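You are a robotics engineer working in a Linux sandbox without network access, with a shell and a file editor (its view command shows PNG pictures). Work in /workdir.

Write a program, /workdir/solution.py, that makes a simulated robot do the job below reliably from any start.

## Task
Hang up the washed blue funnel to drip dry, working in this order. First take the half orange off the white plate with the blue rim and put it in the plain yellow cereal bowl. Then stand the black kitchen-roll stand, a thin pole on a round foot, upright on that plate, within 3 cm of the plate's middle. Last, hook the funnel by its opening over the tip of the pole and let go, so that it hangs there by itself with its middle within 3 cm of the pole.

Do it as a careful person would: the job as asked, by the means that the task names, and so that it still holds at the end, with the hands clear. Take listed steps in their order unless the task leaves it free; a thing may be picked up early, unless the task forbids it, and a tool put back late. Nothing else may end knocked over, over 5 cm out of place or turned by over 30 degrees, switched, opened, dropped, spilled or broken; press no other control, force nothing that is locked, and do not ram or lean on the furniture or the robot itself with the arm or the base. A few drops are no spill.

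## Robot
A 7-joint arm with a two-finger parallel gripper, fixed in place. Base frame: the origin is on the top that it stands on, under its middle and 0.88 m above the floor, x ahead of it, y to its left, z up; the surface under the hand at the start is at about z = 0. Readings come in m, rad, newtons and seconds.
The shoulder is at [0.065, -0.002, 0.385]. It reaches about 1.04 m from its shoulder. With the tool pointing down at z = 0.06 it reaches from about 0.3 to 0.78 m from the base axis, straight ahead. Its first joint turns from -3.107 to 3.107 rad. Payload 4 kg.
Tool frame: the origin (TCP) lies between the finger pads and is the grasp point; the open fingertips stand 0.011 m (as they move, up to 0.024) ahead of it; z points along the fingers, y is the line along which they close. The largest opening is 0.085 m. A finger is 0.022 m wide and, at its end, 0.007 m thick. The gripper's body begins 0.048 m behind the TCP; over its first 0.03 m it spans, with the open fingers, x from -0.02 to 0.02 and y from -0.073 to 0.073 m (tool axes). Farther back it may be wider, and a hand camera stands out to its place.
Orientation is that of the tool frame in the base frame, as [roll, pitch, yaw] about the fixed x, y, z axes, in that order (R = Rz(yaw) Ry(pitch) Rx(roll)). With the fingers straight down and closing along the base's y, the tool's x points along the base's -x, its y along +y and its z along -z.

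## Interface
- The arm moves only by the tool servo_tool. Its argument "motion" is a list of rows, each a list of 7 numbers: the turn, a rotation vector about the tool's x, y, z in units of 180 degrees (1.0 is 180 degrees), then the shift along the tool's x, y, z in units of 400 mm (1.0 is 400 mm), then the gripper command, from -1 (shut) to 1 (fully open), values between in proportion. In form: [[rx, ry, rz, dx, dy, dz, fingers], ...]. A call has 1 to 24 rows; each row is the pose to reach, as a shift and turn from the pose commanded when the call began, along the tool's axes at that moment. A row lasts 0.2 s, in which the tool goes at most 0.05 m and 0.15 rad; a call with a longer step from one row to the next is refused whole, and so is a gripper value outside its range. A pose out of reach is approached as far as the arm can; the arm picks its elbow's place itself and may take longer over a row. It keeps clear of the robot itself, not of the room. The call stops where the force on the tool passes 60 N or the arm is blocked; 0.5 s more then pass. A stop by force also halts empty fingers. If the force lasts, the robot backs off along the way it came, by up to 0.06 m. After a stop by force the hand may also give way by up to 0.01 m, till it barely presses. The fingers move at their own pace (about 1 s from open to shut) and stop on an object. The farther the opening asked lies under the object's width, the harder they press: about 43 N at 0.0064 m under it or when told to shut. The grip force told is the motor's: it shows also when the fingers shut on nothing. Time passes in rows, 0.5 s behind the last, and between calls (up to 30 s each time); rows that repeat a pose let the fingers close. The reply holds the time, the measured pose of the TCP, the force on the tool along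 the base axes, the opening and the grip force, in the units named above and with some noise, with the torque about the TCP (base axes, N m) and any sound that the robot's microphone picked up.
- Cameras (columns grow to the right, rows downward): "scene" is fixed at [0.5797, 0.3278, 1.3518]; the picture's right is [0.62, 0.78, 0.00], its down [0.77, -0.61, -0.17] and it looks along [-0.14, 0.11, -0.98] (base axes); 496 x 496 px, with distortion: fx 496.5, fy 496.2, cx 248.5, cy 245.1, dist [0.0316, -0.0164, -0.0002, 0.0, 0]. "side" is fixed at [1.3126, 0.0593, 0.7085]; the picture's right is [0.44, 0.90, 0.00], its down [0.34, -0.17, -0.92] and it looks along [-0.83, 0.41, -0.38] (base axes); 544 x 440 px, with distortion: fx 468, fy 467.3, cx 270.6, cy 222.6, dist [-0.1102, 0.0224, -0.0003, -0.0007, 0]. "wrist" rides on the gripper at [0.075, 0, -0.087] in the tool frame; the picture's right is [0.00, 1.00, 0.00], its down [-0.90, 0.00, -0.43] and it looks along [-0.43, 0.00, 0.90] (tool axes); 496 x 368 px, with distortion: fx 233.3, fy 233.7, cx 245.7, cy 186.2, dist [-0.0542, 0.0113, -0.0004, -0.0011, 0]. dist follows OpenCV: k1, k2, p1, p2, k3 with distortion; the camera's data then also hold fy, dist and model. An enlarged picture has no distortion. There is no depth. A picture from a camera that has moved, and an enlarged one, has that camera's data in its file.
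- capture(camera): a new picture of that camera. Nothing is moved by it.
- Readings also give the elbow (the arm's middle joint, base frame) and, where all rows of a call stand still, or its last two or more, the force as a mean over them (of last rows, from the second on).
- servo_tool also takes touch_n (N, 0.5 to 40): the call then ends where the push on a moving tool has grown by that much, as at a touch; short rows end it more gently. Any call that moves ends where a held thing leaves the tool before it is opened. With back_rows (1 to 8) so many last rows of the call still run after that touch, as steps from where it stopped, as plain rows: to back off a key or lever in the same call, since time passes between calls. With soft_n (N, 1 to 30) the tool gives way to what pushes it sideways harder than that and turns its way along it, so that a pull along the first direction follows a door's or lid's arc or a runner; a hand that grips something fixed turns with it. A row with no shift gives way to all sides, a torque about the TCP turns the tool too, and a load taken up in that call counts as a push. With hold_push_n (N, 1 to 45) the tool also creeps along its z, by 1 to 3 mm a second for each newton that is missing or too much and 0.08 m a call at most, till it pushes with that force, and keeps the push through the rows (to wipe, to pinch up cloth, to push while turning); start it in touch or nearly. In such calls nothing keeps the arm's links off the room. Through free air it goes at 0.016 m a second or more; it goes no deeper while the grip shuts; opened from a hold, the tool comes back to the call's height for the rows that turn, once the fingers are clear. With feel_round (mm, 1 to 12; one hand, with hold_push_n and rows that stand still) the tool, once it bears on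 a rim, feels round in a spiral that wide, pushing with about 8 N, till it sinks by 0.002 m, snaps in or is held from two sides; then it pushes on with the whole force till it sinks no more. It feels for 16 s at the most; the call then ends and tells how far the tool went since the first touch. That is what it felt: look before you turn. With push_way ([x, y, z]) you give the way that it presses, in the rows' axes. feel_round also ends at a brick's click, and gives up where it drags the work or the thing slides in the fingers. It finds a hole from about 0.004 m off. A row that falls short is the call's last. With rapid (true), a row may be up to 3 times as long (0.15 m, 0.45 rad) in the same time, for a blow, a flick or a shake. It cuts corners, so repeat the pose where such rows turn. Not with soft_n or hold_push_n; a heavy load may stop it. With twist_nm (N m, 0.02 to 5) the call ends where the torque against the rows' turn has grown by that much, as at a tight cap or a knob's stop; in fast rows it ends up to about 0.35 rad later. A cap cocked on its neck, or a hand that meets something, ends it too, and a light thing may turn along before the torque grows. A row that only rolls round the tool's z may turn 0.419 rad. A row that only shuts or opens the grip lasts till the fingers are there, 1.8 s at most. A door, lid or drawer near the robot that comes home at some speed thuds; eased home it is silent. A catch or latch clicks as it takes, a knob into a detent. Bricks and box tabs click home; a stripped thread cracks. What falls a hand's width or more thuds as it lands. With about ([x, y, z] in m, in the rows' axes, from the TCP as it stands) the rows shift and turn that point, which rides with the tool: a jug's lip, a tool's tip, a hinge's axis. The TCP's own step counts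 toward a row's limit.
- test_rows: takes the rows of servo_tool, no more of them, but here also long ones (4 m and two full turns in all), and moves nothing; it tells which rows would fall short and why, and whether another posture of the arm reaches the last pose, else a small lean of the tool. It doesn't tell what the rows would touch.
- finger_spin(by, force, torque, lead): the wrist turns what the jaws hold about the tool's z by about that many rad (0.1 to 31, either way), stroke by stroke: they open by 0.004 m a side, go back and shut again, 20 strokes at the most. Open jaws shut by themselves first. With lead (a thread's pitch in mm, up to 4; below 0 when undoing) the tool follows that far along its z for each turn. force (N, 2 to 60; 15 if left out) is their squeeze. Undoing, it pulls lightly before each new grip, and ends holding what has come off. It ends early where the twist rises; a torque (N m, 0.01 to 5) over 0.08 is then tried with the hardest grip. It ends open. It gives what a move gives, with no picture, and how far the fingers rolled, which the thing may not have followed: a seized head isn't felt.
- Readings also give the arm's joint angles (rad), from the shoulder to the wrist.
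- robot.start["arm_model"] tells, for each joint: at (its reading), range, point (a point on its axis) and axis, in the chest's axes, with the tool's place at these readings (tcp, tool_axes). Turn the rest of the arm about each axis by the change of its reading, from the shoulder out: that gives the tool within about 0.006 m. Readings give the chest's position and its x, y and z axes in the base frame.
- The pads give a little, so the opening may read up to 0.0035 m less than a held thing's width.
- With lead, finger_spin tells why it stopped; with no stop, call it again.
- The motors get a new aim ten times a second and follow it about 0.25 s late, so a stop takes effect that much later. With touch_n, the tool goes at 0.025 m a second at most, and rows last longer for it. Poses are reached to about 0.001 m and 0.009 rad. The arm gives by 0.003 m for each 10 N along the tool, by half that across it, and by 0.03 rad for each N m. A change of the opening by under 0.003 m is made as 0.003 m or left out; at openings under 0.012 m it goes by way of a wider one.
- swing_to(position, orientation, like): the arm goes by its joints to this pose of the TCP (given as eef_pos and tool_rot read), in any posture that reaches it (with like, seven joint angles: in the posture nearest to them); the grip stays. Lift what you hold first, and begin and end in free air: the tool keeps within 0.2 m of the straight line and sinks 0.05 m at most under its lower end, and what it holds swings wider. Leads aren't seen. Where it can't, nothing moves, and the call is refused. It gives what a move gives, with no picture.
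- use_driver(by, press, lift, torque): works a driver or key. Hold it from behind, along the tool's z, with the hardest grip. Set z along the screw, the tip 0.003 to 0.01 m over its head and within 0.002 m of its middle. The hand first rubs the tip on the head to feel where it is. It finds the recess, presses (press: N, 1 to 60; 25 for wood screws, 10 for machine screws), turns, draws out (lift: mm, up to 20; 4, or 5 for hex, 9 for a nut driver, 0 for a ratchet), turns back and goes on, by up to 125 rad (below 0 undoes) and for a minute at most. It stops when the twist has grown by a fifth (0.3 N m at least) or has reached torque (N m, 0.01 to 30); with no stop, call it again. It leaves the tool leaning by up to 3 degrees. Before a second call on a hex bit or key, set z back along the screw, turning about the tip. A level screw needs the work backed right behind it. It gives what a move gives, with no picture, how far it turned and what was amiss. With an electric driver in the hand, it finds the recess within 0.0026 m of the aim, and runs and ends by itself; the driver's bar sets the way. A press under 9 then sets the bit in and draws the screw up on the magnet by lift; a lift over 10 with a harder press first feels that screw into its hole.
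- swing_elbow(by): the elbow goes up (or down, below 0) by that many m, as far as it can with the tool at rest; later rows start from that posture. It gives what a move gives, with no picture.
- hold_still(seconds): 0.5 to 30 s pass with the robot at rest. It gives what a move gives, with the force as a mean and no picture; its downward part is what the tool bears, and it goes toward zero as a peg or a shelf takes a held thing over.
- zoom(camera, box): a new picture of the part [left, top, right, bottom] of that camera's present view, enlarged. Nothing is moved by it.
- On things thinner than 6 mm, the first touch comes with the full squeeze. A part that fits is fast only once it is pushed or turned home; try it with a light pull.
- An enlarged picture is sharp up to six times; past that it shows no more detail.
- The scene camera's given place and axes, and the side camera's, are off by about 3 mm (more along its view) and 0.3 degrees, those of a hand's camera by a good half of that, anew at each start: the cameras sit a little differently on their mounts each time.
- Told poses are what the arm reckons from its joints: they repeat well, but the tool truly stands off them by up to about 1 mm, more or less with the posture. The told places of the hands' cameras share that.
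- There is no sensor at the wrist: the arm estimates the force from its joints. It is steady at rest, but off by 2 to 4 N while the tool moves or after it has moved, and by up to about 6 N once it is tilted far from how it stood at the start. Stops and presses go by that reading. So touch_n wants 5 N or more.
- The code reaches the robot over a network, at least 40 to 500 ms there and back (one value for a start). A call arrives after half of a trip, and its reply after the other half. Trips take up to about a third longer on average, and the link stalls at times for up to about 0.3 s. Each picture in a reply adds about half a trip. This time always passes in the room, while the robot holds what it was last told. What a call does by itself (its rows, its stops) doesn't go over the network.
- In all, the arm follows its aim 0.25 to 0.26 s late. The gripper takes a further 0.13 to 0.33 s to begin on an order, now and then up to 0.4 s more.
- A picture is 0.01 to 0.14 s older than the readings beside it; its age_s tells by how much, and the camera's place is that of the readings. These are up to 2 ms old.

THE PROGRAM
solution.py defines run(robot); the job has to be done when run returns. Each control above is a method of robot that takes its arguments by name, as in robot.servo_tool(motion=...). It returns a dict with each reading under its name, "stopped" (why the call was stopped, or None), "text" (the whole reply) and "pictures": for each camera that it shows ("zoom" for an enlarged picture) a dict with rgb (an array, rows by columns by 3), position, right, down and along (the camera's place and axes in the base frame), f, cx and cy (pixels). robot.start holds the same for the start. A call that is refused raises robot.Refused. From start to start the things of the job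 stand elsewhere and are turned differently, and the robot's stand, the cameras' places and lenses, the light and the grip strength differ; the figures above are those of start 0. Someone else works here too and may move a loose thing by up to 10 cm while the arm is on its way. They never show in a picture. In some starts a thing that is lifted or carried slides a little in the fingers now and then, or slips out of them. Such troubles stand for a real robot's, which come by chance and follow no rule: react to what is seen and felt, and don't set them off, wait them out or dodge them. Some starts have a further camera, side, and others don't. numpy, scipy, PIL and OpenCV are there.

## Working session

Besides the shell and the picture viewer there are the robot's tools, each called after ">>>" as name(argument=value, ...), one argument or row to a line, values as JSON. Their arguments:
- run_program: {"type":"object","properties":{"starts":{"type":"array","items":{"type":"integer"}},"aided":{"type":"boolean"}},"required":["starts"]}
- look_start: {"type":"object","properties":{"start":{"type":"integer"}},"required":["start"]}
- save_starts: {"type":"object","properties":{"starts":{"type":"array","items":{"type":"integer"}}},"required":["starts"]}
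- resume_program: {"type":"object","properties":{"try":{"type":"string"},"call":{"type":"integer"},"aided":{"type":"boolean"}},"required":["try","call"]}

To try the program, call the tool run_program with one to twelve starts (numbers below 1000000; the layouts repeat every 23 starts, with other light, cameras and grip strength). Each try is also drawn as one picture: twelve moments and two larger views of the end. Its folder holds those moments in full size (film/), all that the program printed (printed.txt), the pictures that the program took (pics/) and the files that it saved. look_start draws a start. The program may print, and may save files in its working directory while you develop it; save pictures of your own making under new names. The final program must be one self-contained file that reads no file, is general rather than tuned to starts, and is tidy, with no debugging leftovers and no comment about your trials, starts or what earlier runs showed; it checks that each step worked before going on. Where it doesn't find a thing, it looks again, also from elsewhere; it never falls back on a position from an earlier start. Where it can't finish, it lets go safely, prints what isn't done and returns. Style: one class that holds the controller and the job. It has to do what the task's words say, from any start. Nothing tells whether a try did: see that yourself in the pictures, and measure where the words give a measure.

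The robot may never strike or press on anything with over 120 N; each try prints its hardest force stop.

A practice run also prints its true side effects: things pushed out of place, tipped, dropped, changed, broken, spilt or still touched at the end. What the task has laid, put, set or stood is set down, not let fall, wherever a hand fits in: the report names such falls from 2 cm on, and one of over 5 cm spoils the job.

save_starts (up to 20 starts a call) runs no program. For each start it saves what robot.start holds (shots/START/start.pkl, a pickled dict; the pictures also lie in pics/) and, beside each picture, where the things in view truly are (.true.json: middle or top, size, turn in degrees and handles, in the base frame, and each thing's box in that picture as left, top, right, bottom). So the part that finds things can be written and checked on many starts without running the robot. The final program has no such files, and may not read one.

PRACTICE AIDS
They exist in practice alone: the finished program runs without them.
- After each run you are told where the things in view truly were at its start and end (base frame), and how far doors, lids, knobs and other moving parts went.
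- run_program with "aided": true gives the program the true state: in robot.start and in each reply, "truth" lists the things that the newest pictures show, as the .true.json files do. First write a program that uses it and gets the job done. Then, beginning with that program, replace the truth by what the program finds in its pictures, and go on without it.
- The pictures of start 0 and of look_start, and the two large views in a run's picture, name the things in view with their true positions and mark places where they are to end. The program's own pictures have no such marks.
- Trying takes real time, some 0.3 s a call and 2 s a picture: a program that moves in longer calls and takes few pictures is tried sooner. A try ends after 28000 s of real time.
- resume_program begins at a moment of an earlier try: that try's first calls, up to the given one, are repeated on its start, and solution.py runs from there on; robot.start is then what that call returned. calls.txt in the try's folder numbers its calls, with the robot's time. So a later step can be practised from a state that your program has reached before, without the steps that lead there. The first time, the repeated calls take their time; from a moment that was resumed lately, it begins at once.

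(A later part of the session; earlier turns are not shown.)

```bash
cd /workdir && ls && cat build.sh && wc -l src/* && cat src/00_head.py src/10_body.py
```

```text
base.txt
build.sh
data.py
debug.txt
job.py
kin.py
m2.py
m3.py
mont.py
pics
proto_aided.py
replay.py
runs
shots
solution.py
src
start0
t1.py
t10.py
t11.py
t12.py
t13.py
t14.py
t15.py
t2.py
t3.py
t4.py
t5.py
t6.py
t7.py
t8.py
t9.py
tmp
#!/bin/bash
cd /workdir; cat src/*.py > job.py
if [ "$1" = dbg ]; then cat job.py debug.txt > solution.py; fi
if [ "$1" = final ]; then cp job.py solution.py; fi
python3 -c "import job"
   54 src/00_head.py
  107 src/10_body.py
  295 src/20_see.py
  141 src/30_plan.py
   52 src/40_move.py
  192 src/50_handle.py
  139 src/60_job.py
  980 total
"""Hang a funnel up to dry: half orange into the bowl, roll stand onto the plate, funnel over the pole.

All five things are solids of revolution. Each is found by colour and then measured by fitting its
outline to the edges in a picture. A thing's pose is a pair (base, axis): the middle of its underside
and the unit vector up its axis. A tool pose is a pair (position, turn), the turn as a matrix.
Lengths are in metres, angles in radians.
"""
import contextlib
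import itertools

import cv2
import numpy as np
from scipy.spatial.distance import cdist
from scipy.spatial.transform import Rotation

UP = np.array([0.0, 0.0, 1.0])

# Shapes: convex pieces, each a list of rings (radius, height above the base).
SHAPES = {
    "plate": [[(0.0825, 0.0145)]],  # the middle of its blue band
    "bowl": [[(0.0635, 0.06), (0.052, 0.024), (0.035, 0.0)]],
    "orange": [[(0.0345, 0.0), (0.0333, 0.009), (0.0299, 0.0175), (0.0244, 0.0247), (0.0172, 0.0303),
                (0.009, 0.0338), (0.001, 0.035)]],
    "funnel": [[(0.0575, 0.0), (0.0575, 0.006), (0.008, 0.072)], [(0.008, 0.072), (0.006, 0.125)]],
    "stand": [[(0.0547, 0.005), (0.0547, 0.0)], [(0.0108, 0.005), (0.0108, 0.3)]],
}
HUES = {"orange": (12, 37), "bowl": (38, 64), "funnel": (205, 240)}  # degrees
BOWL_INSIDE = np.array([(0.0, 0.005), (0.033, 0.005), (0.049, 0.024), (0.0605, 0.061), (0.069, 0.061), (0.07, 0.0)])
FOOTPRINT = {"plate": 0.09, "bowl": 0.065, "orange": 0.05, "funnel": 0.075, "stand": 0.055}  # radii
PLATE_WELL, PLATE_FLOOR = 0.06, 0.0075
FUNNEL_SEAT = 0.066  # how deep the pole's tip goes into the funnel

# Grips: the TCP's height above the base, the widths that a good grip reads, and the slide that calls for a new one.
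GRIP_HEIGHT = {"orange": 0.018, "stand": 0.264, "funnel": 0.101}
GRIP_WIDTH = {"orange": (0.045, 0.076), "stand": (0.016, 0.027), "funnel": (0.008, 0.026)}
GRIP_SLIDE = {"orange": 0.0045, "stand": 0.02, "funnel": 0.012}
# How a thing can sit off in the fingers: shifts along, and turns about, the tool's axes.
GRIP_SLACK = {"orange": (0.004, 0.002, 0.01, 0.02, 0.05, 0.01),
              "stand": (0.003, 0.001, 0.02, 0.02, 0.2, 0.01),
              "funnel": (0.004, 0.001, 0.01, 0.04, 0.2, 0.01)}
FULL_OPENING, BOWL_OPENING = 0.085, 0.077

CRUISE = 0.42  # a TCP height that clears the pole, also with the funnel on it
CLUTTER = 0.22  # a height that clears the kitchenware round the job
HOVER = 0.09  # how far above a grip the hand stops to look
SKIM = 0.026  # a height of carrying that just clears the plate's rim
TOUCH = 6.0  # newtons
CELL = 0.004  # of the map of the counter
SETBACKS = 20  # how many the job may suffer before it is given up


class FunnelJob:
    """The controller and the job. A step that fails raises RuntimeError and is tried afresh."""

    def __init__(self, robot):
        self.robot = robot
        self.state = robot.start
        self.opening = FULL_OPENING  # the opening last commanded
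        self.known = {}  # the last pose seen of each thing
        self.held = None  # name of the thing in the fingers
        self.in_hand = self.as_gripped = None  # its pose in the tool frame, now and when it was taken
        self.fallen = set()  # things that left the fingers unasked and have not been set down since
        self.map_corner = self.map_room = None  # the map of the bare counter
        model = robot.start["arm_model"]
        joints = np.array(model["point"]) + robot.start["chest position"]
        self.shoulder = self.at(joints[0], joints[1][2])
        self.upper_arm = np.linalg.norm(joints[3] - joints[1])
        self.forearm = np.linalg.norm(joints[5] - joints[3])
        self.hand = np.linalg.norm(np.subtract(model["tcp"], model["point"][5]))

    # ---------------------------------------------------------------- geometry of the robot

    @staticmethod
    def at(place, height):
        return np.array([place[0], place[1], height])

    @staticmethod
    def apart(first, second):
        """Level distance between two places."""
        return np.hypot(first[0] - second[0], first[1] - second[1])

    def tool_pose(self):
        return np.array(self.state["eef_pos"]), Rotation.from_euler("xyz", self.state["tool_rot"]).as_matrix()

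    def outward(self, place):
        """The level direction from the arm's first axis to a place."""
        return self.at(place - self.shoulder, 0.0) / self.apart(place, self.shoulder)

    def facing(self, place, lean):
        """The tool pointing down and leaning away from the robot, with its camera on the far or upper side."""
        ahead = self.outward(place)
        x, z = np.cos(lean) * ahead + np.sin(lean) * UP, np.sin(lean) * ahead - np.cos(lean) * UP
        return np.column_stack([x, np.cross(z, x), z])

    def stretch(self, position, turn):
        """Distance from the shoulder to the wrist, as a share of the longest."""
        return np.linalg.norm(position - self.hand * turn[:, 2] - self.shoulder) / (self.upper_arm + self.forearm)

    def downward(self, position):
        """The tool pointing as straight down as the arm's reach allows."""
        for lean in sorted(np.radians(np.arange(-30, 70)), key=abs):
            turn = self.facing(position, lean)
            if 0.366 < self.stretch(position, turn) < 0.973:
                return turn
        raise RuntimeError("a place is out of reach")

    @staticmethod
    def swing(first, second):
        """The smallest turn that takes one unit vector to another."""
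        axis = np.cross(first, second)
        sine = max(np.linalg.norm(axis), 1e-9)
        return Rotation.from_rotvec(axis / sine * np.arctan2(sine, first @ second)).as_matrix()

    def elbow_for(self, position, turn, swivel):
        """The elbow's place for a tool pose, swung from its highest place by swivel."""
        line = position - self.hand * turn[:, 2] - self.shoulder
        length = np.linalg.norm(line)
        line /= length
        along = min((self.upper_arm ** 2 - self.forearm ** 2 + length ** 2) / (2 * length), self.upper_arm)
        side = np.cross(UP, line) / np.linalg.norm(np.cross(UP, line))
        out = np.cos(swivel) * np.cross(line, side) + np.sin(swivel) * side
        return self.shoulder + along * line + np.sqrt(self.upper_arm ** 2 - along ** 2) * out

    def arm_balls(self, position, turn, elbow):
        """Balls (x, y, z, radius) that cover the arm and the open hand."""
        wrist = position - self.hand * turn[:, 2]
        left = np.cross(UP, self.outward(wrist))
        fork = elbow + 0.4 * (wrist - elbow)
        limbs = [(self.shoulder, elbow, 0.05, 0.05), (elbow, wrist, 0.048, 0.04),
                 (elbow + 0.028 * left, fork + 0.015 * left, 0.048, 0.04),
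                 (elbow - 0.028 * left, 0.4 * self.shoulder + 0.6 * elbow, 0.048, 0.048)]
        for start, end, radius in [((0, 0, -self.hand), (0, 0, -0.1), 0.048),
                                   ((0, -0.02, -self.hand), (0, 0.02, -self.hand), 0.04),
                                   ((0.08, 0, -0.098), (-0.035, 0, -0.1), 0.026),
                                   ((0.055, -0.035, -0.15), (0.055, 0.035, -0.15), 0.024),
                                   ((0, -0.055, -0.09), (0, -0.055, -0.035), 0.024),
                                   ((0, 0.055, -0.09), (0, 0.055, -0.035), 0.024),
                                   ((0, -0.048, -0.03), (0, -0.046, 0.005), 0.013),
                                   ((0, 0.048, -0.03), (0, 0.046, 0.005), 0.013)]:
            limbs.append((position + turn @ start, position + turn @ end, radius, radius))
        return np.vstack([np.linspace(np.r_[start, first], np.r_[end, last], 2 + int(np.linalg.norm(end - start) / 0.02))
                          for start, end, first, last in limbs])

    @staticmethod
    def fingertip(opening):
        """How far the fingertips stand ahead of the TCP; their links swing forward as they close."""
        return np.sqrt(0.0575 ** 2 - (opening / 2 - 0.0055) ** 2) - 0.033

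    def hand_pieces(self, opening):
        """Corners of convex pieces that make up the gripper, in the tool frame."""
        pad, tip = opening / 2, self.fingertip(opening)
        finger = [(0.011, pad, tip), (0.011, pad + 0.0075, tip), (0.009, pad + 0.014, tip - 0.006),
                  (0.011, pad, tip - 0.04), (0.011, pad + 0.014, tip - 0.04)]
        links = [(0.017, pad, tip - 0.038), (0.014, pad + 0.014, tip - 0.037), (0.014, pad + 0.031, tip - 0.043),
                 (0.014, pad + 0.034, tip - 0.05), (0.014, 0.071, -0.088), (0.018, 0.008, -0.08)]
        palm = [(0.018, 0.0, -0.048), (0.018, 0.03, -0.048), (0.02, 0.0, -0.1), (0.02, 0.04, -0.1)]
        plug = np.array(list(itertools.product((-0.052, -0.02), (-0.02, 0.02), (-0.12, -0.083))))
        return [np.vstack([np.array(corners) * (x, y, 1) for x in (-1, 1)])
                for corners in (finger, links, palm) for y in (-1, 1)] + [plug]
```

```bash
cd /workdir && cat src/20_see.py
```

```text
    # ---------------------------------------------------------------- pictures

    def look(self, camera="wrist"):
        return self.prepare(self.robot.capture(camera=camera)["pictures"][camera], camera)

    def prepare(self, picture, camera):
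        """A picture with its colour planes and a mask of what the robot hides in it."""
        view = dict(picture, tints={})
        view["rgb"] = cv2.GaussianBlur(picture["rgb"].astype(np.float32) / 255, (0, 0), 0.6)
        view["hsv"] = cv2.cvtColor(view["rgb"], cv2.COLOR_RGB2HSV)
        position, turn = self.tool_pose()
        hidden = np.zeros(view["rgb"].shape[:2], np.uint8)
        if camera == "wrist":
            for piece in self.hand_pieces(self.state["grip_width"]):
                self.paint(hidden, self.project(view, position + piece @ turn.T))
        else:
            for ball in self.arm_balls(position, turn, np.array(self.state["elbow"])):
                centre = np.round(self.project(view, ball[:3])).astype(int)
                cv2.circle(hidden, centre.tolist(), int(ball[3] * self.scale(view, ball[:3])), 1, -1)
        view["hidden"] = cv2.dilate(hidden, np.ones((9, 9), np.uint8))
        return view

    def hide(self, view, name, pose):
        """Mark what lies behind a thing as unseen."""
        view["hidden"] = view["hidden"] | cv2.dilate(self.silhouette(view, name, pose), np.ones((7, 7), np.uint8))

    @staticmethod
    def project(view, points):
        offset = np.asarray(points) - view["position"]
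        depth = np.maximum(offset @ view["along"], 0.005)
        x, y = offset @ view["right"] / depth, offset @ view["down"] / depth
        if "dist" in view:
            k1, k2, p1, p2, k3 = view["dist"]
            corner = (view["cx"] ** 2 + view["cy"] ** 2) / view["f"] ** 2
            r2 = np.minimum(x * x + y * y, 1.3 * corner)
            gain = 1 + r2 * (k1 + r2 * (k2 + r2 * k3))
            x, y = (x * gain + 2 * p1 * x * y + p2 * (r2 + 2 * x * x),
                    y * gain + 2 * p2 * x * y + p1 * (r2 + 2 * y * y))
        pixels = np.stack([view["cx"] + view["f"] * x, view["cy"] + view.get("fy", view["f"]) * y], -1)
        return np.clip(pixels, -5000, 5000)

    @staticmethod
    def scale(view, points):
        """Pixels per metre at these points."""
        return view["f"] / np.maximum((points - view["position"]) @ view["along"], 0.02)

    @staticmethod
    def sample(image, pixels, outside=0.0):
        pixels = np.asarray(pixels, np.float32)
        return cv2.remap(image, pixels[..., 0], pixels[..., 1], cv2.INTER_LINEAR, borderValue=outside)

    @staticmethod
    def paint(mask, pixels):
        cv2.fillConvexPoly(mask, cv2.convexHull(np.round(pixels).astype(np.int32)), 1)

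    @staticmethod
    def ramp(values, none, full):
        return np.clip((values - none) / (full - none), 0, 1)

    def tint(self, view, name):
        """How well each pixel has the thing's colour, from 0 to 1."""
        if name not in view["tints"]:
            hue, saturation, value = cv2.split(view["hsv"])
            if name == "plate":
                red, _, blue = cv2.split(view["rgb"])
                tint = self.ramp((blue - red) / (blue + red + 0.15), 0.0, 0.25)
            elif name == "stand":
                light = np.percentile(value, 85)
                tint = self.ramp(value / light, 0.65, 0.45) * self.ramp(saturation * value, 0.12, 0.07)
            else:
                low, high = HUES[name]
                least = 0.28 if name == "funnel" else 0.45
                tint = (self.ramp(hue, low - 2, low + 2) * self.ramp(hue, high + 2, high - 2)
                        * self.ramp(saturation, least, least + 0.15) * self.ramp(value, 0.06, 0.14))
            view["tints"][name] = tint.astype(np.float32)
        return view["tints"][name]

    # ---------------------------------------------------------------- fitting shapes

    @staticmethod
    def across(axis):
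        """Two unit vectors square to the axis and to each other."""
        first = np.cross(axis, np.eye(3)[np.argmin(np.abs(axis))])
        first /= np.linalg.norm(first)
        return first, np.cross(axis, first)

    @staticmethod
    def height(name):
        return max(height for piece in SHAPES[name] for _, height in piece)

    def pieces(self, name, pose):
        """Points on the rings of each convex piece of a thing."""
        base, axis = pose
        first, second = self.across(axis)
        angles = np.linspace(0, 2 * np.pi, 48, endpoint=False)[:, None]
        circle = np.cos(angles) * first + np.sin(angles) * second
        return [np.vstack([base + height * axis + radius * circle for radius, height in rings])
                for rings in SHAPES[name]]

    def silhouette(self, view, name, pose):
        mask = np.zeros(view["rgb"].shape[:2], np.uint8)
        for piece in self.pieces(name, pose):
            self.paint(mask, self.project(view, piece))
        return mask

    def outline(self, view, name, pose):
        """Points of a thing that lie on its outline, their outward normals in the picture, and their piece."""
        hulls = []
        for piece in self.pieces(name, pose):
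            pixels = self.project(view, piece).astype(np.float32)
            order = cv2.convexHull(pixels, returnPoints=False)[:, 0]
            hulls.append((piece[np.r_[order, order[0]]], pixels[np.r_[order, order[0]]]))
        parts = []
        for index, (corners, pixels) in enumerate(hulls):
            steps = np.diff(pixels, axis=0)
            lengths = np.linalg.norm(steps, axis=1) + 1e-6
            ends = np.cumsum(lengths)
            marks = (np.arange(72) + 0.5) / 72 * ends[-1]
            edge = np.searchsorted(ends, marks)
            share = 1 - (ends[edge] - marks) / lengths[edge]
            points = corners[edge] + share[:, None] * np.diff(corners, axis=0)[edge]
            normals = steps[edge][:, ::-1] * [1, -1] / lengths[edge, None]
            keep = np.ones(len(points), bool)
            for other, (_, polygon) in enumerate(hulls):
                if other != index:
                    keep &= [cv2.pointPolygonTest(polygon, spot, True) < -2
                             for spot in self.project(view, points).tolist()]
            parts.append((points[keep], normals[keep], np.full(keep.sum(), index)))
        return [np.concatenate(column) for column in zip(*parts)]

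    def edges(self, view, name, points, normals, reach):
        """For outline points: how far out the thing's edge is (pixels, NaN for none), and which are in sight."""
        scale = self.scale(view, points)
        span = np.maximum(reach * scale, 2.5)
        side = 2.0 + (0.005 * np.median(scale) if name == "plate" else 0.0)
        shift = int(round(2 * side))
        offsets = np.arange(-int(2 * span.max()) - shift, int(2 * span.max()) + shift + 1) / 2
        pixels = self.project(view, points)[:, None] + offsets[:, None] * normals[:, None]
        tint = self.sample(self.tint(view, name), pixels)
        hidden = self.sample(view["hidden"], pixels, outside=1) > 0
        inner, outer = np.roll(tint, shift, 1), np.roll(tint, -shift, 1)
        if name == "plate":
            strength = tint - np.maximum(inner, outer)
            contrast = 5 * strength
        else:
            rgb = self.sample(view["rgb"], pixels)
            strength = np.linalg.norm(np.gradient(rgb, axis=1), axis=2)
            contrast = inner - outer
        blocked = hidden | np.roll(hidden, shift, 1) | np.roll(hidden, -shift, 1)
        merit = np.where((contrast > 0.4) & ~blocked & (np.abs(offsets) <= span[:, None]), strength * contrast, 0)
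        best = np.argmax(merit / (1 + (offsets / span[:, None]) ** 2), axis=1)
        around = np.clip(best[:, None] + np.arange(1 - shift, shift), 0, len(offsets) - 1)
        weights = np.maximum(np.take_along_axis(strength, around, 1), 0) ** 2 + 1e-12
        gaps = (weights * offsets[around]).sum(1) / weights.sum(1)
        return np.where(merit.max(1) > 0, gaps, np.nan), ~blocked[:, len(offsets) // 2]

    def fit(self, views, name, pose, slack, frame=np.eye(3), pivot=None):
        """Move a pose till the thing's outline lies on the edges seen.

        slack holds the expected shifts along, and turns about, the frame's axes; turns are about the pivot.
        """
        pivot = pose[0] if pivot is None else pivot
        change, moved = np.zeros(6), pose
        for reach in (0.016, 0.012, 0.007, 0.004, 0.003, 0.002):
            rows, gaps = [], []
            for view in views:
                points, normals, _ = self.outline(view, name, moved)
                gap, _ = self.edges(view, name, points, normals, reach)
                points, normals = points[np.isfinite(gap)], normals[np.isfinite(gap)]
                slopes = (self.project(view, points[:, None] + 1e-4 * np.eye(3))
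                          - self.project(view, points)[:, None]) / 1e-4
                pull = np.einsum("nij,nj->ni", slopes, normals)
                rows.append(np.hstack([pull @ frame, np.cross(points - pivot - frame @ change[:3], pull) @ frame]))
                gaps.append(gap[np.isfinite(gap)])
            rows, gaps = np.vstack(rows), np.concatenate(gaps)
            if len(gaps) < 8:
                break
            stiffness, step = np.asarray(slack, float) ** -2, np.zeros(6)
            for _ in range(6):
                misses = gaps - rows @ step
                weights = 1 / (1 + (misses / max(0.7, 1.5 * np.median(np.abs(misses)))) ** 2) ** 2
                step = np.linalg.solve(rows.T * weights @ rows + np.diag(stiffness),
                                       rows.T @ (weights * gaps) - stiffness * change)
            change += step
            turn = Rotation.from_rotvec(frame @ change[3:]).as_matrix()
            moved = (pivot + frame @ change[:3] + turn @ (pose[0] - pivot), turn @ pose[1])
        return moved

    def agreement(self, view, name, pose, need=0.8):
        """How well a pose explains a picture, from 0 to 1; less where under need of the outline is in sight."""
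        points, normals, piece = self.outline(view, name, pose)
        gaps, in_sight = self.edges(view, name, points, normals, 0.003)
        misses = np.nan_to_num(gaps, nan=99) / (0.9 + 0.0012 * self.scale(view, points))
        hits = in_sight / (1 + misses ** 4)
        shares = [hits[part].sum() / max(in_sight[part].sum(), need * part.sum(), 1) for part in (piece == 0, piece >= 0)]
        if name in ("plate", "bowl"):
            return np.mean(shares)
        inside = self.tint(view, name)[self.silhouette(view, name, pose) > view["hidden"]]
        return np.mean(shares) * self.ramp(inside.mean(), 0.5, 0.9) if inside.size else 0.0

    def plan_view(self, view, image, middle, half, height, cell):
        """An image seen from straight above on a level square: the cells' places, values and visibility."""
        ticks = np.arange(-half, half, cell)
        places = np.stack(np.meshgrid(middle[0] + ticks, middle[1] + ticks, [height]), -1)[:, :, 0]
        pixels = self.project(view, places)
        return places, self.sample(image, pixels), self.sample(view["hidden"], pixels, outside=1) == 0

    def candidates(self, view, name, middle, half):
        """Likely places of an upright thing: where its widest ring stands out from what is round it."""
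        cell = 0.003
        radius, height = SHAPES[name][0][0]
        places, tint, seen = self.plan_view(view, self.tint(view, name), middle, half + 0.1, height, cell)
        ticks = np.arange(-34, 35) * cell
        out = np.hypot(ticks, ticks[:, None]) - radius
        if name == "plate":
            kernels = (np.abs(out) < 0.003, np.abs(np.abs(out) - 0.009) < 0.003)
        else:
            kernels = (out < 0, np.abs(out - 0.011) < 0.008)
        means = []
        for kernel, guess in zip(kernels, (0.0, 0.2)):
            kernel = (kernel / kernel.sum()).astype(np.float32)
            means.append((cv2.filter2D(tint * seen, -1, kernel) + 0.1 * guess)
                         / (cv2.filter2D(seen.astype(np.float32), -1, kernel) + 0.1))
        merit = means[0] - means[1]
        merit[np.linalg.norm(places[..., :2] - middle[:2], axis=2) > half] = 0
        peaks = np.argwhere((merit == cv2.dilate(merit, np.ones((13, 13)))) & (merit > max(0.05, 0.5 * merit.max())))
        return [places[tuple(peak)] for peak in sorted(peaks, key=lambda peak: -merit[tuple(peak)])[:5]]

    def support(self, place):
        """Height of what a thing rests on at this place."""
        plate = self.known.get("plate")
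        on_plate = plate is not None and self.apart(place, plate[0]) < PLATE_WELL
        return PLATE_FLOOR if on_plate else 0.0

    def spot(self, view, name, middle, half, need):
        """The pose of a thing within half of the middle, or None. It is taken as level unless that fits badly."""
        fits = []
        for place in self.candidates(view, name, middle, half):
            floor = self.support(place) if name in GRIP_HEIGHT else 0.0
            starts = [(self.at(place, floor), UP)]
            if name == "orange":
                starts.append((self.at(place, floor + self.height(name)), -UP))
            for start in starts:
                base, _ = self.fit([view], name, start, (0.03, 0.03, 1e-4, 1e-4, 1e-4, 1e-4))
                pose = (self.at(base, start[0][2]), start[1])
                fits.append((self.agreement(view, name, pose, need), pose))
        merit, pose = max(fits, key=lambda entry: entry[0], default=(0.0, None))
        if name in GRIP_HEIGHT and 0.2 < merit < 0.8 and self.scale(view, pose[0]) > 450:
            tilted = pose
            for _ in range(3):
                tilted = self.fit([view], name, tilted, (0.01, 0.01, 0.005, 0.15, 0.15, 1e-4))
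            if self.agreement(view, name, tilted, need) > max(merit + 0.12, 0.65):
                return tilted
        return pose if merit > 0.55 else None

    def spot_in_bowl(self, view):
        """The orange's pose if the bowl's opening shows a good patch of it, else None."""
        bowl = self.known["bowl"][0]
        places, tint, seen = self.plan_view(view, self.tint(view, "orange"), bowl, 0.06, self.height("bowl"), 0.002)
        inside = seen & (np.linalg.norm(places[..., :2] - bowl[:2], axis=2) < 0.055)
        return (self.at(bowl, BOWL_INSIDE[0, 1]), UP) if tint[inside].sum() * 0.002 ** 2 > 0.0005 else None

    def spot_on_pole(self, view, need):
        """The funnel's pose if it hangs on the pole, else None."""
        base, axis = self.known["stand"]
        tip = base + self.height("stand") * axis
        pose = (tip - FUNNEL_SEAT * UP, UP)
        for _ in range(2):
            pose = self.fit([view], "funnel", pose, (0.005, 0.005, 0.004, 0.2, 0.2, 1e-4), pivot=tip)
        return pose if self.agreement(view, "funnel", pose, need) > 0.55 else None

    def map_counter(self, views):
        """Map how far each place is from whatever is neither bare counter nor one of the job's things."""
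        middle, bare = self.known["stand"][0], False
        for view in views:
            for name, pose in self.known.items():
                self.hide(view, name, pose)
            places, rgb, seen = self.plan_view(view, cv2.GaussianBlur(view["rgb"], (0, 0), 1), middle, 0.7, 0.0, CELL)
            beside = seen & (np.abs(np.linalg.norm(places - middle, axis=2) - 0.085) < 0.015)
            if beside.any():
                ratio = np.log((rgb + 0.01) / (np.median(rgb[beside], axis=0) + 0.01))
                light = ratio.mean(axis=2)
                plain = ((np.abs(ratio - light[..., None]).max(axis=2) < 0.05) & (np.abs(light) < 0.5)
                         & (np.hypot(*np.gradient(light)) < 0.04))
                wide = cv2.morphologyEx((plain | ~seen).astype(np.uint8), cv2.MORPH_OPEN, np.ones((9, 9), np.uint8))
                bare |= seen & (wide > 0)
        for name, (base, _) in self.known.items():
            bare |= np.linalg.norm(places[..., :2] - base[:2], axis=2) < FOOTPRINT[name] + 0.018
        bare = cv2.morphologyEx(bare.astype(np.uint8), cv2.MORPH_CLOSE, np.ones((3, 3), np.uint8))
        self.map_corner, self.map_room = places[0, 0], cv2.distanceTransform(bare, cv2.DIST_L2, 5) * CELL

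    def room(self, places):
        """The radius of bare counter round each of an array of rows of places."""
        return self.sample(self.map_room, (places - self.map_corner)[..., :2] / CELL)
```

```bash
cd /workdir && cat src/30_plan.py src/40_move.py
```

```text
    # ---------------------------------------------------------------- planning

    @staticmethod
    def steps(route, length):
        """Tool poses along a route from its first on, no more than length, or three times that in radians, apart."""
        poses = []
        for (start, turn), (end, last) in zip(route, route[1:]):
            spin = Rotation.from_matrix(turn.T @ last).as_rotvec()
            count = 1 + int(max(np.linalg.norm(end - start), np.linalg.norm(spin) / 3) / length)
            poses += [(start + share * (end - start), turn @ Rotation.from_rotvec(share * spin).as_matrix())
                      for share in np.arange(1, count + 1) / count]
        return poses

    def sweep(self, *route):
        """Balls that cover the arm and its load along a route of tool poses."""
        balls = []
        for position, turn in self.steps(route, 0.02):
            balls += [self.arm_balls(position, turn, self.elbow_for(position, turn, swivel)) for swivel in (-0.3, 0.3)]
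            if self.held:
                load = position + np.vstack(self.pieces(self.held, self.in_hand))[::4] @ turn.T
                balls.append(np.column_stack([load, np.full(len(load), 0.005)]))
        return np.vstack(balls)

    @staticmethod
    def gaps(balls, name, places, margin):
        """For an upright thing at each of these places: the level gap to the balls, grown by a margin."""
        rings = np.vstack([np.linspace(first, second, 24) for piece in SHAPES[name]
                           for first, second in zip(piece, piece[1:])])
        chords = (balls[:, 3:] + margin) ** 2 - (balls[:, 2:3] - places[0, 2] - rings[:, 1]) ** 2
        keep_out = np.where(chords > 0, rings[:, 0] + np.sqrt(np.abs(chords)), -np.inf).max(axis=1)
        near = np.isfinite(keep_out)
        return np.min(cdist(places[:, :2], balls[near, :2]) - keep_out[near], axis=1, initial=1.0)

    def clearance(self, balls, names=("stand", "funnel", "bowl"), margin=0.004):
        """The least gap between the balls and those of these things that are known and not in the hand."""
        return min((self.gaps(balls, name, self.known[name][0][None], margin)[0]
                    for name in names if name in self.known and name != self.held), default=1.0)

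    def within_reach(self, position, turn):
        """A tool pose shifted toward or away from the robot as far as the arm's reach needs."""
        while self.stretch(position, turn) > 0.985 and self.apart(position, self.shoulder) > 0.3:
            position = position - 0.003 * self.outward(position)
        while self.stretch(position, turn) < 0.355:
            position = position + 0.003 * self.outward(position)
        return position, turn

    def overhead(self, position, turn):
        return self.within_reach(self.at(position, max(position[2], CRUISE)), turn)

    def parking(self, name, balls=None):
        """A near place on the bare counter for a thing, clear of the others and of the balls, or None."""
        start = self.at(self.known[name][0], 0.0)
        ticks = np.arange(-0.25, 0.255, 0.01)
        places = start + np.array(list(itertools.product(ticks, ticks, [0.0])))
        ways = start + np.linspace(0, 1, 20)[:, None, None] * (places - start)
        spare = np.minimum(self.room(places[None])[0] - FOOTPRINT[name],
                           0.7 - np.linalg.norm((places - self.shoulder)[:, :2], axis=1))
        cost = 0.04 * np.linalg.norm(places - start, axis=1)
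        for other, (base, _) in self.known.items():
            if other != name:
                gaps = np.linalg.norm(ways[..., :2] - base[:2], axis=2) - FOOTPRINT[name] - FOOTPRINT[other]
                spare = np.minimum(spare, gaps[-1] - 0.01)
                cost += 0.02 * (gaps.min(axis=0) < min(gaps[0, 0], 0.0) - 0.005)
        if balls is not None:
            spare = np.minimum(spare, self.gaps(balls, name, places, 0.012))
        merit = np.where(spare > -0.006, np.minimum(spare, 0.02) - cost, -np.inf)
        return places[np.argmax(merit)] if np.isfinite(merit.max()) else None

    def grip_pose(self, name):
        """The tool pose from which to close on a thing, turned to keep the hand off its neighbours."""
        base, axis = self.known[name]
        if name == "orange":  # by its rim, the fingertips just off the floor
            position = self.at(base, max(base[2] - 0.006, self.support(base) + GRIP_HEIGHT[name]))
            plain = self.downward(position)
            position = position + 0.011 * abs(plain[2, 0]) * UP
        else:
            position = base + GRIP_HEIGHT[name] * axis
            plain = self.swing(UP, axis) @ self.downward(position)
        others = [other for other in ("stand", "funnel", "bowl") if other != name]

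        def merit(yaw):
            turn = Rotation.from_rotvec(yaw * UP).as_matrix() @ plain
            if yaw and not 0.36 < self.stretch(position, turn) < 0.985:
                return -np.inf
            spare = self.clearance(self.sweep((position + HOVER * UP, turn), (position, turn)), others)
            if position[2] < CLUTTER:
                spare = min(spare, self.room(position + np.array([[[-0.05], [0.05]]]) * turn[:, 1]).min() - 0.02)
            return min(spare, 0.005) - 0.002 * abs(yaw) - 0.02 * abs(axis @ turn[:, 1]) * (name == "orange")

        return position, Rotation.from_rotvec(max(np.linspace(-1.5, 1.5, 7), key=merit) * UP).as_matrix() @ plain

    def hold_pose(self, place, turn=None):
        """The tool pose, nearest to this turn, that holds the load level with its underside at the place."""
        offset, axis = self.in_hand
        turn = self.facing(place, 0.0) if turn is None else turn
        way_up = np.sign((turn @ axis)[2])
        turn = self.swing(turn @ axis, way_up * UP) @ turn
        return self.within_reach(place + (way_up < 0) * self.height(self.held) * UP - turn @ offset, turn)

    def end_of_lane(self):
        """How far toward the bowl the orange can skim the counter, with room left to grip it anew."""
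        start, funnel, bowl = (self.at(self.known[name][0], SKIM) for name in ("orange", "funnel", "bowl"))
        places = np.linspace(start, bowl, 80)
        free = [min(self.apart(place, funnel), self.apart(place, bowl)) > 0.15
                and self.apart(place, self.shoulder) < 0.68 for place in places]
        return places[max(0, np.argmin(free) - 1)]

    def bowl_vantage(self):
        """A tool pose, higher than the funnel, from which the hand's camera sees the bowl past the orange."""
        bowl = self.known["bowl"][0]
        return self.at(bowl - 0.16 * self.outward(bowl), 0.18), self.facing(bowl, 0.6)

    def way_into_bowl(self, in_hand):
        """Tool poses that lead the orange closely over the bowl's rim, and last as low as hand and reach allow."""
        bowl = self.known["bowl"][0]
        hand = np.vstack([np.linspace(first, second, 10) for opening in (0.066, BOWL_OPENING)
                          for piece in self.hand_pieces(opening) for first, second in itertools.combinations(piece, 2)])
        points = np.vstack([hand, *self.pieces("orange", in_hand)])
        shifts = np.arange(-0.08, 0.01, 0.002)[:, None] * self.outward(bowl)

        def heights(turn, margins):
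            """How low the TCP can go at each shift from the bowl's middle."""
            turned = points @ turn.T
            radii = cdist(-shifts[:, :2], turned[:, :2])
            return np.max(np.interp(radii + margins, *BOWL_INSIDE.T) + margins - turned[:, 2], axis=1)

        ends = []
        for lean in np.radians(np.arange(0, 70, 2)):
            turn = self.facing(bowl, lean)
            middle = turn @ (in_hand[0] + 0.013 * in_hand[1])
            for index, height in enumerate(heights(turn, 0.002 * (np.arange(len(points)) < len(hand)))):
                position, off_middle = self.at(bowl + shifts[index], height), self.apart(shifts[index], -middle)
                if off_middle < 0.025 and self.stretch(position, turn) < 0.995:
                    ends.append((height + middle[2] + 0.1 * off_middle, index, position, turn))
        if not ends:
            raise RuntimeError("the bowl is out of reach")
        _, index, position, turn = min(ends, key=lambda end: end[0])
        over = np.maximum.accumulate(heights(turn, 0.005)[index::-1]) + 0.004
        return [(self.at(bowl + shift, height), turn)
                for shift, height in zip(shifts[index::-7], over[::7])][::-1] + [(position, turn)]

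    # ---------------------------------------------------------------- moving

    def servo(self, poses, **options):
        position, turn = self.tool_pose()
        rows = [[*Rotation.from_matrix(turn.T @ pose[1]).as_rotvec() / np.pi, *turn.T @ (pose[0] - position) / 0.4,
                 2 * self.opening / FULL_OPENING - 1] for pose in poses]
        self.state = self.robot.servo_tool(motion=np.array(rows).tolist(), **options)

    def move(self, *route, pace=0.04, guarded=False):
        """Go through tool poses in straight lines. A guarded move ends at a touch, and tells whether it did."""
        poses = self.steps((self.tool_pose(), *route), pace)
        for first in range(0, len(poses), 23):
            leg = poses[first:first + 23]
            self.servo(leg + leg[-1:], **({"touch_n": TOUCH} if guarded else {}))
            stopped = self.state["stopped"] or ""
            if self.held and ("left the tool" in stopped or not self.holding()):
                raise RuntimeError(f"the {self.held} has slipped out of the fingers")
            if guarded and "changed by as much as was asked" in stopped:
                return True
            if stopped:
                raise RuntimeError(f"a move was {stopped}")
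        if np.linalg.norm(self.tool_pose()[0] - route[-1][0]) > 0.015:
            raise RuntimeError("a move fell short")
        return False

    def fingers(self, opening):
        self.opening = opening
        self.servo([self.tool_pose()] * 3)

    def rise(self, by):
        position, turn = self.tool_pose()
        self.move(self.within_reach(position + by * UP, turn), pace=0.02)

    def travel(self, position, turn):
        """Go to a tool pose: straight where the way is clear and short or high, else over the top."""
        start, goal = self.tool_pose(), (position, turn)
        straight = self.apart(start[0], position) < 0.12 or min(start[0][2], position[2]) > CLUTTER + 0.1
        if not straight or self.clearance(self.sweep(start, goal), margin=0.012) < 0:
            self.move(self.overhead(*start))
            self.move(self.overhead(*goal))
        self.move(goal)

    def go_to_lookout(self, place):
        """Swing the empty hand high over the way to a place, the arm in its working posture."""
        ahead = self.outward(place)
        position = self.at(self.shoulder + 0.42 * ahead, 0.48)
        self.state = self.robot.swing_to(
            position=position.tolist(),
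            orientation=Rotation.from_matrix(self.facing(position, 0.3)).as_euler("xyz").tolist(),
            like=[float(np.arctan2(ahead[1], ahead[0])), 0.2, 0.0, 1.4, 0.0, 1.3, 0.0])
        self.fingers(FULL_OPENING)
```

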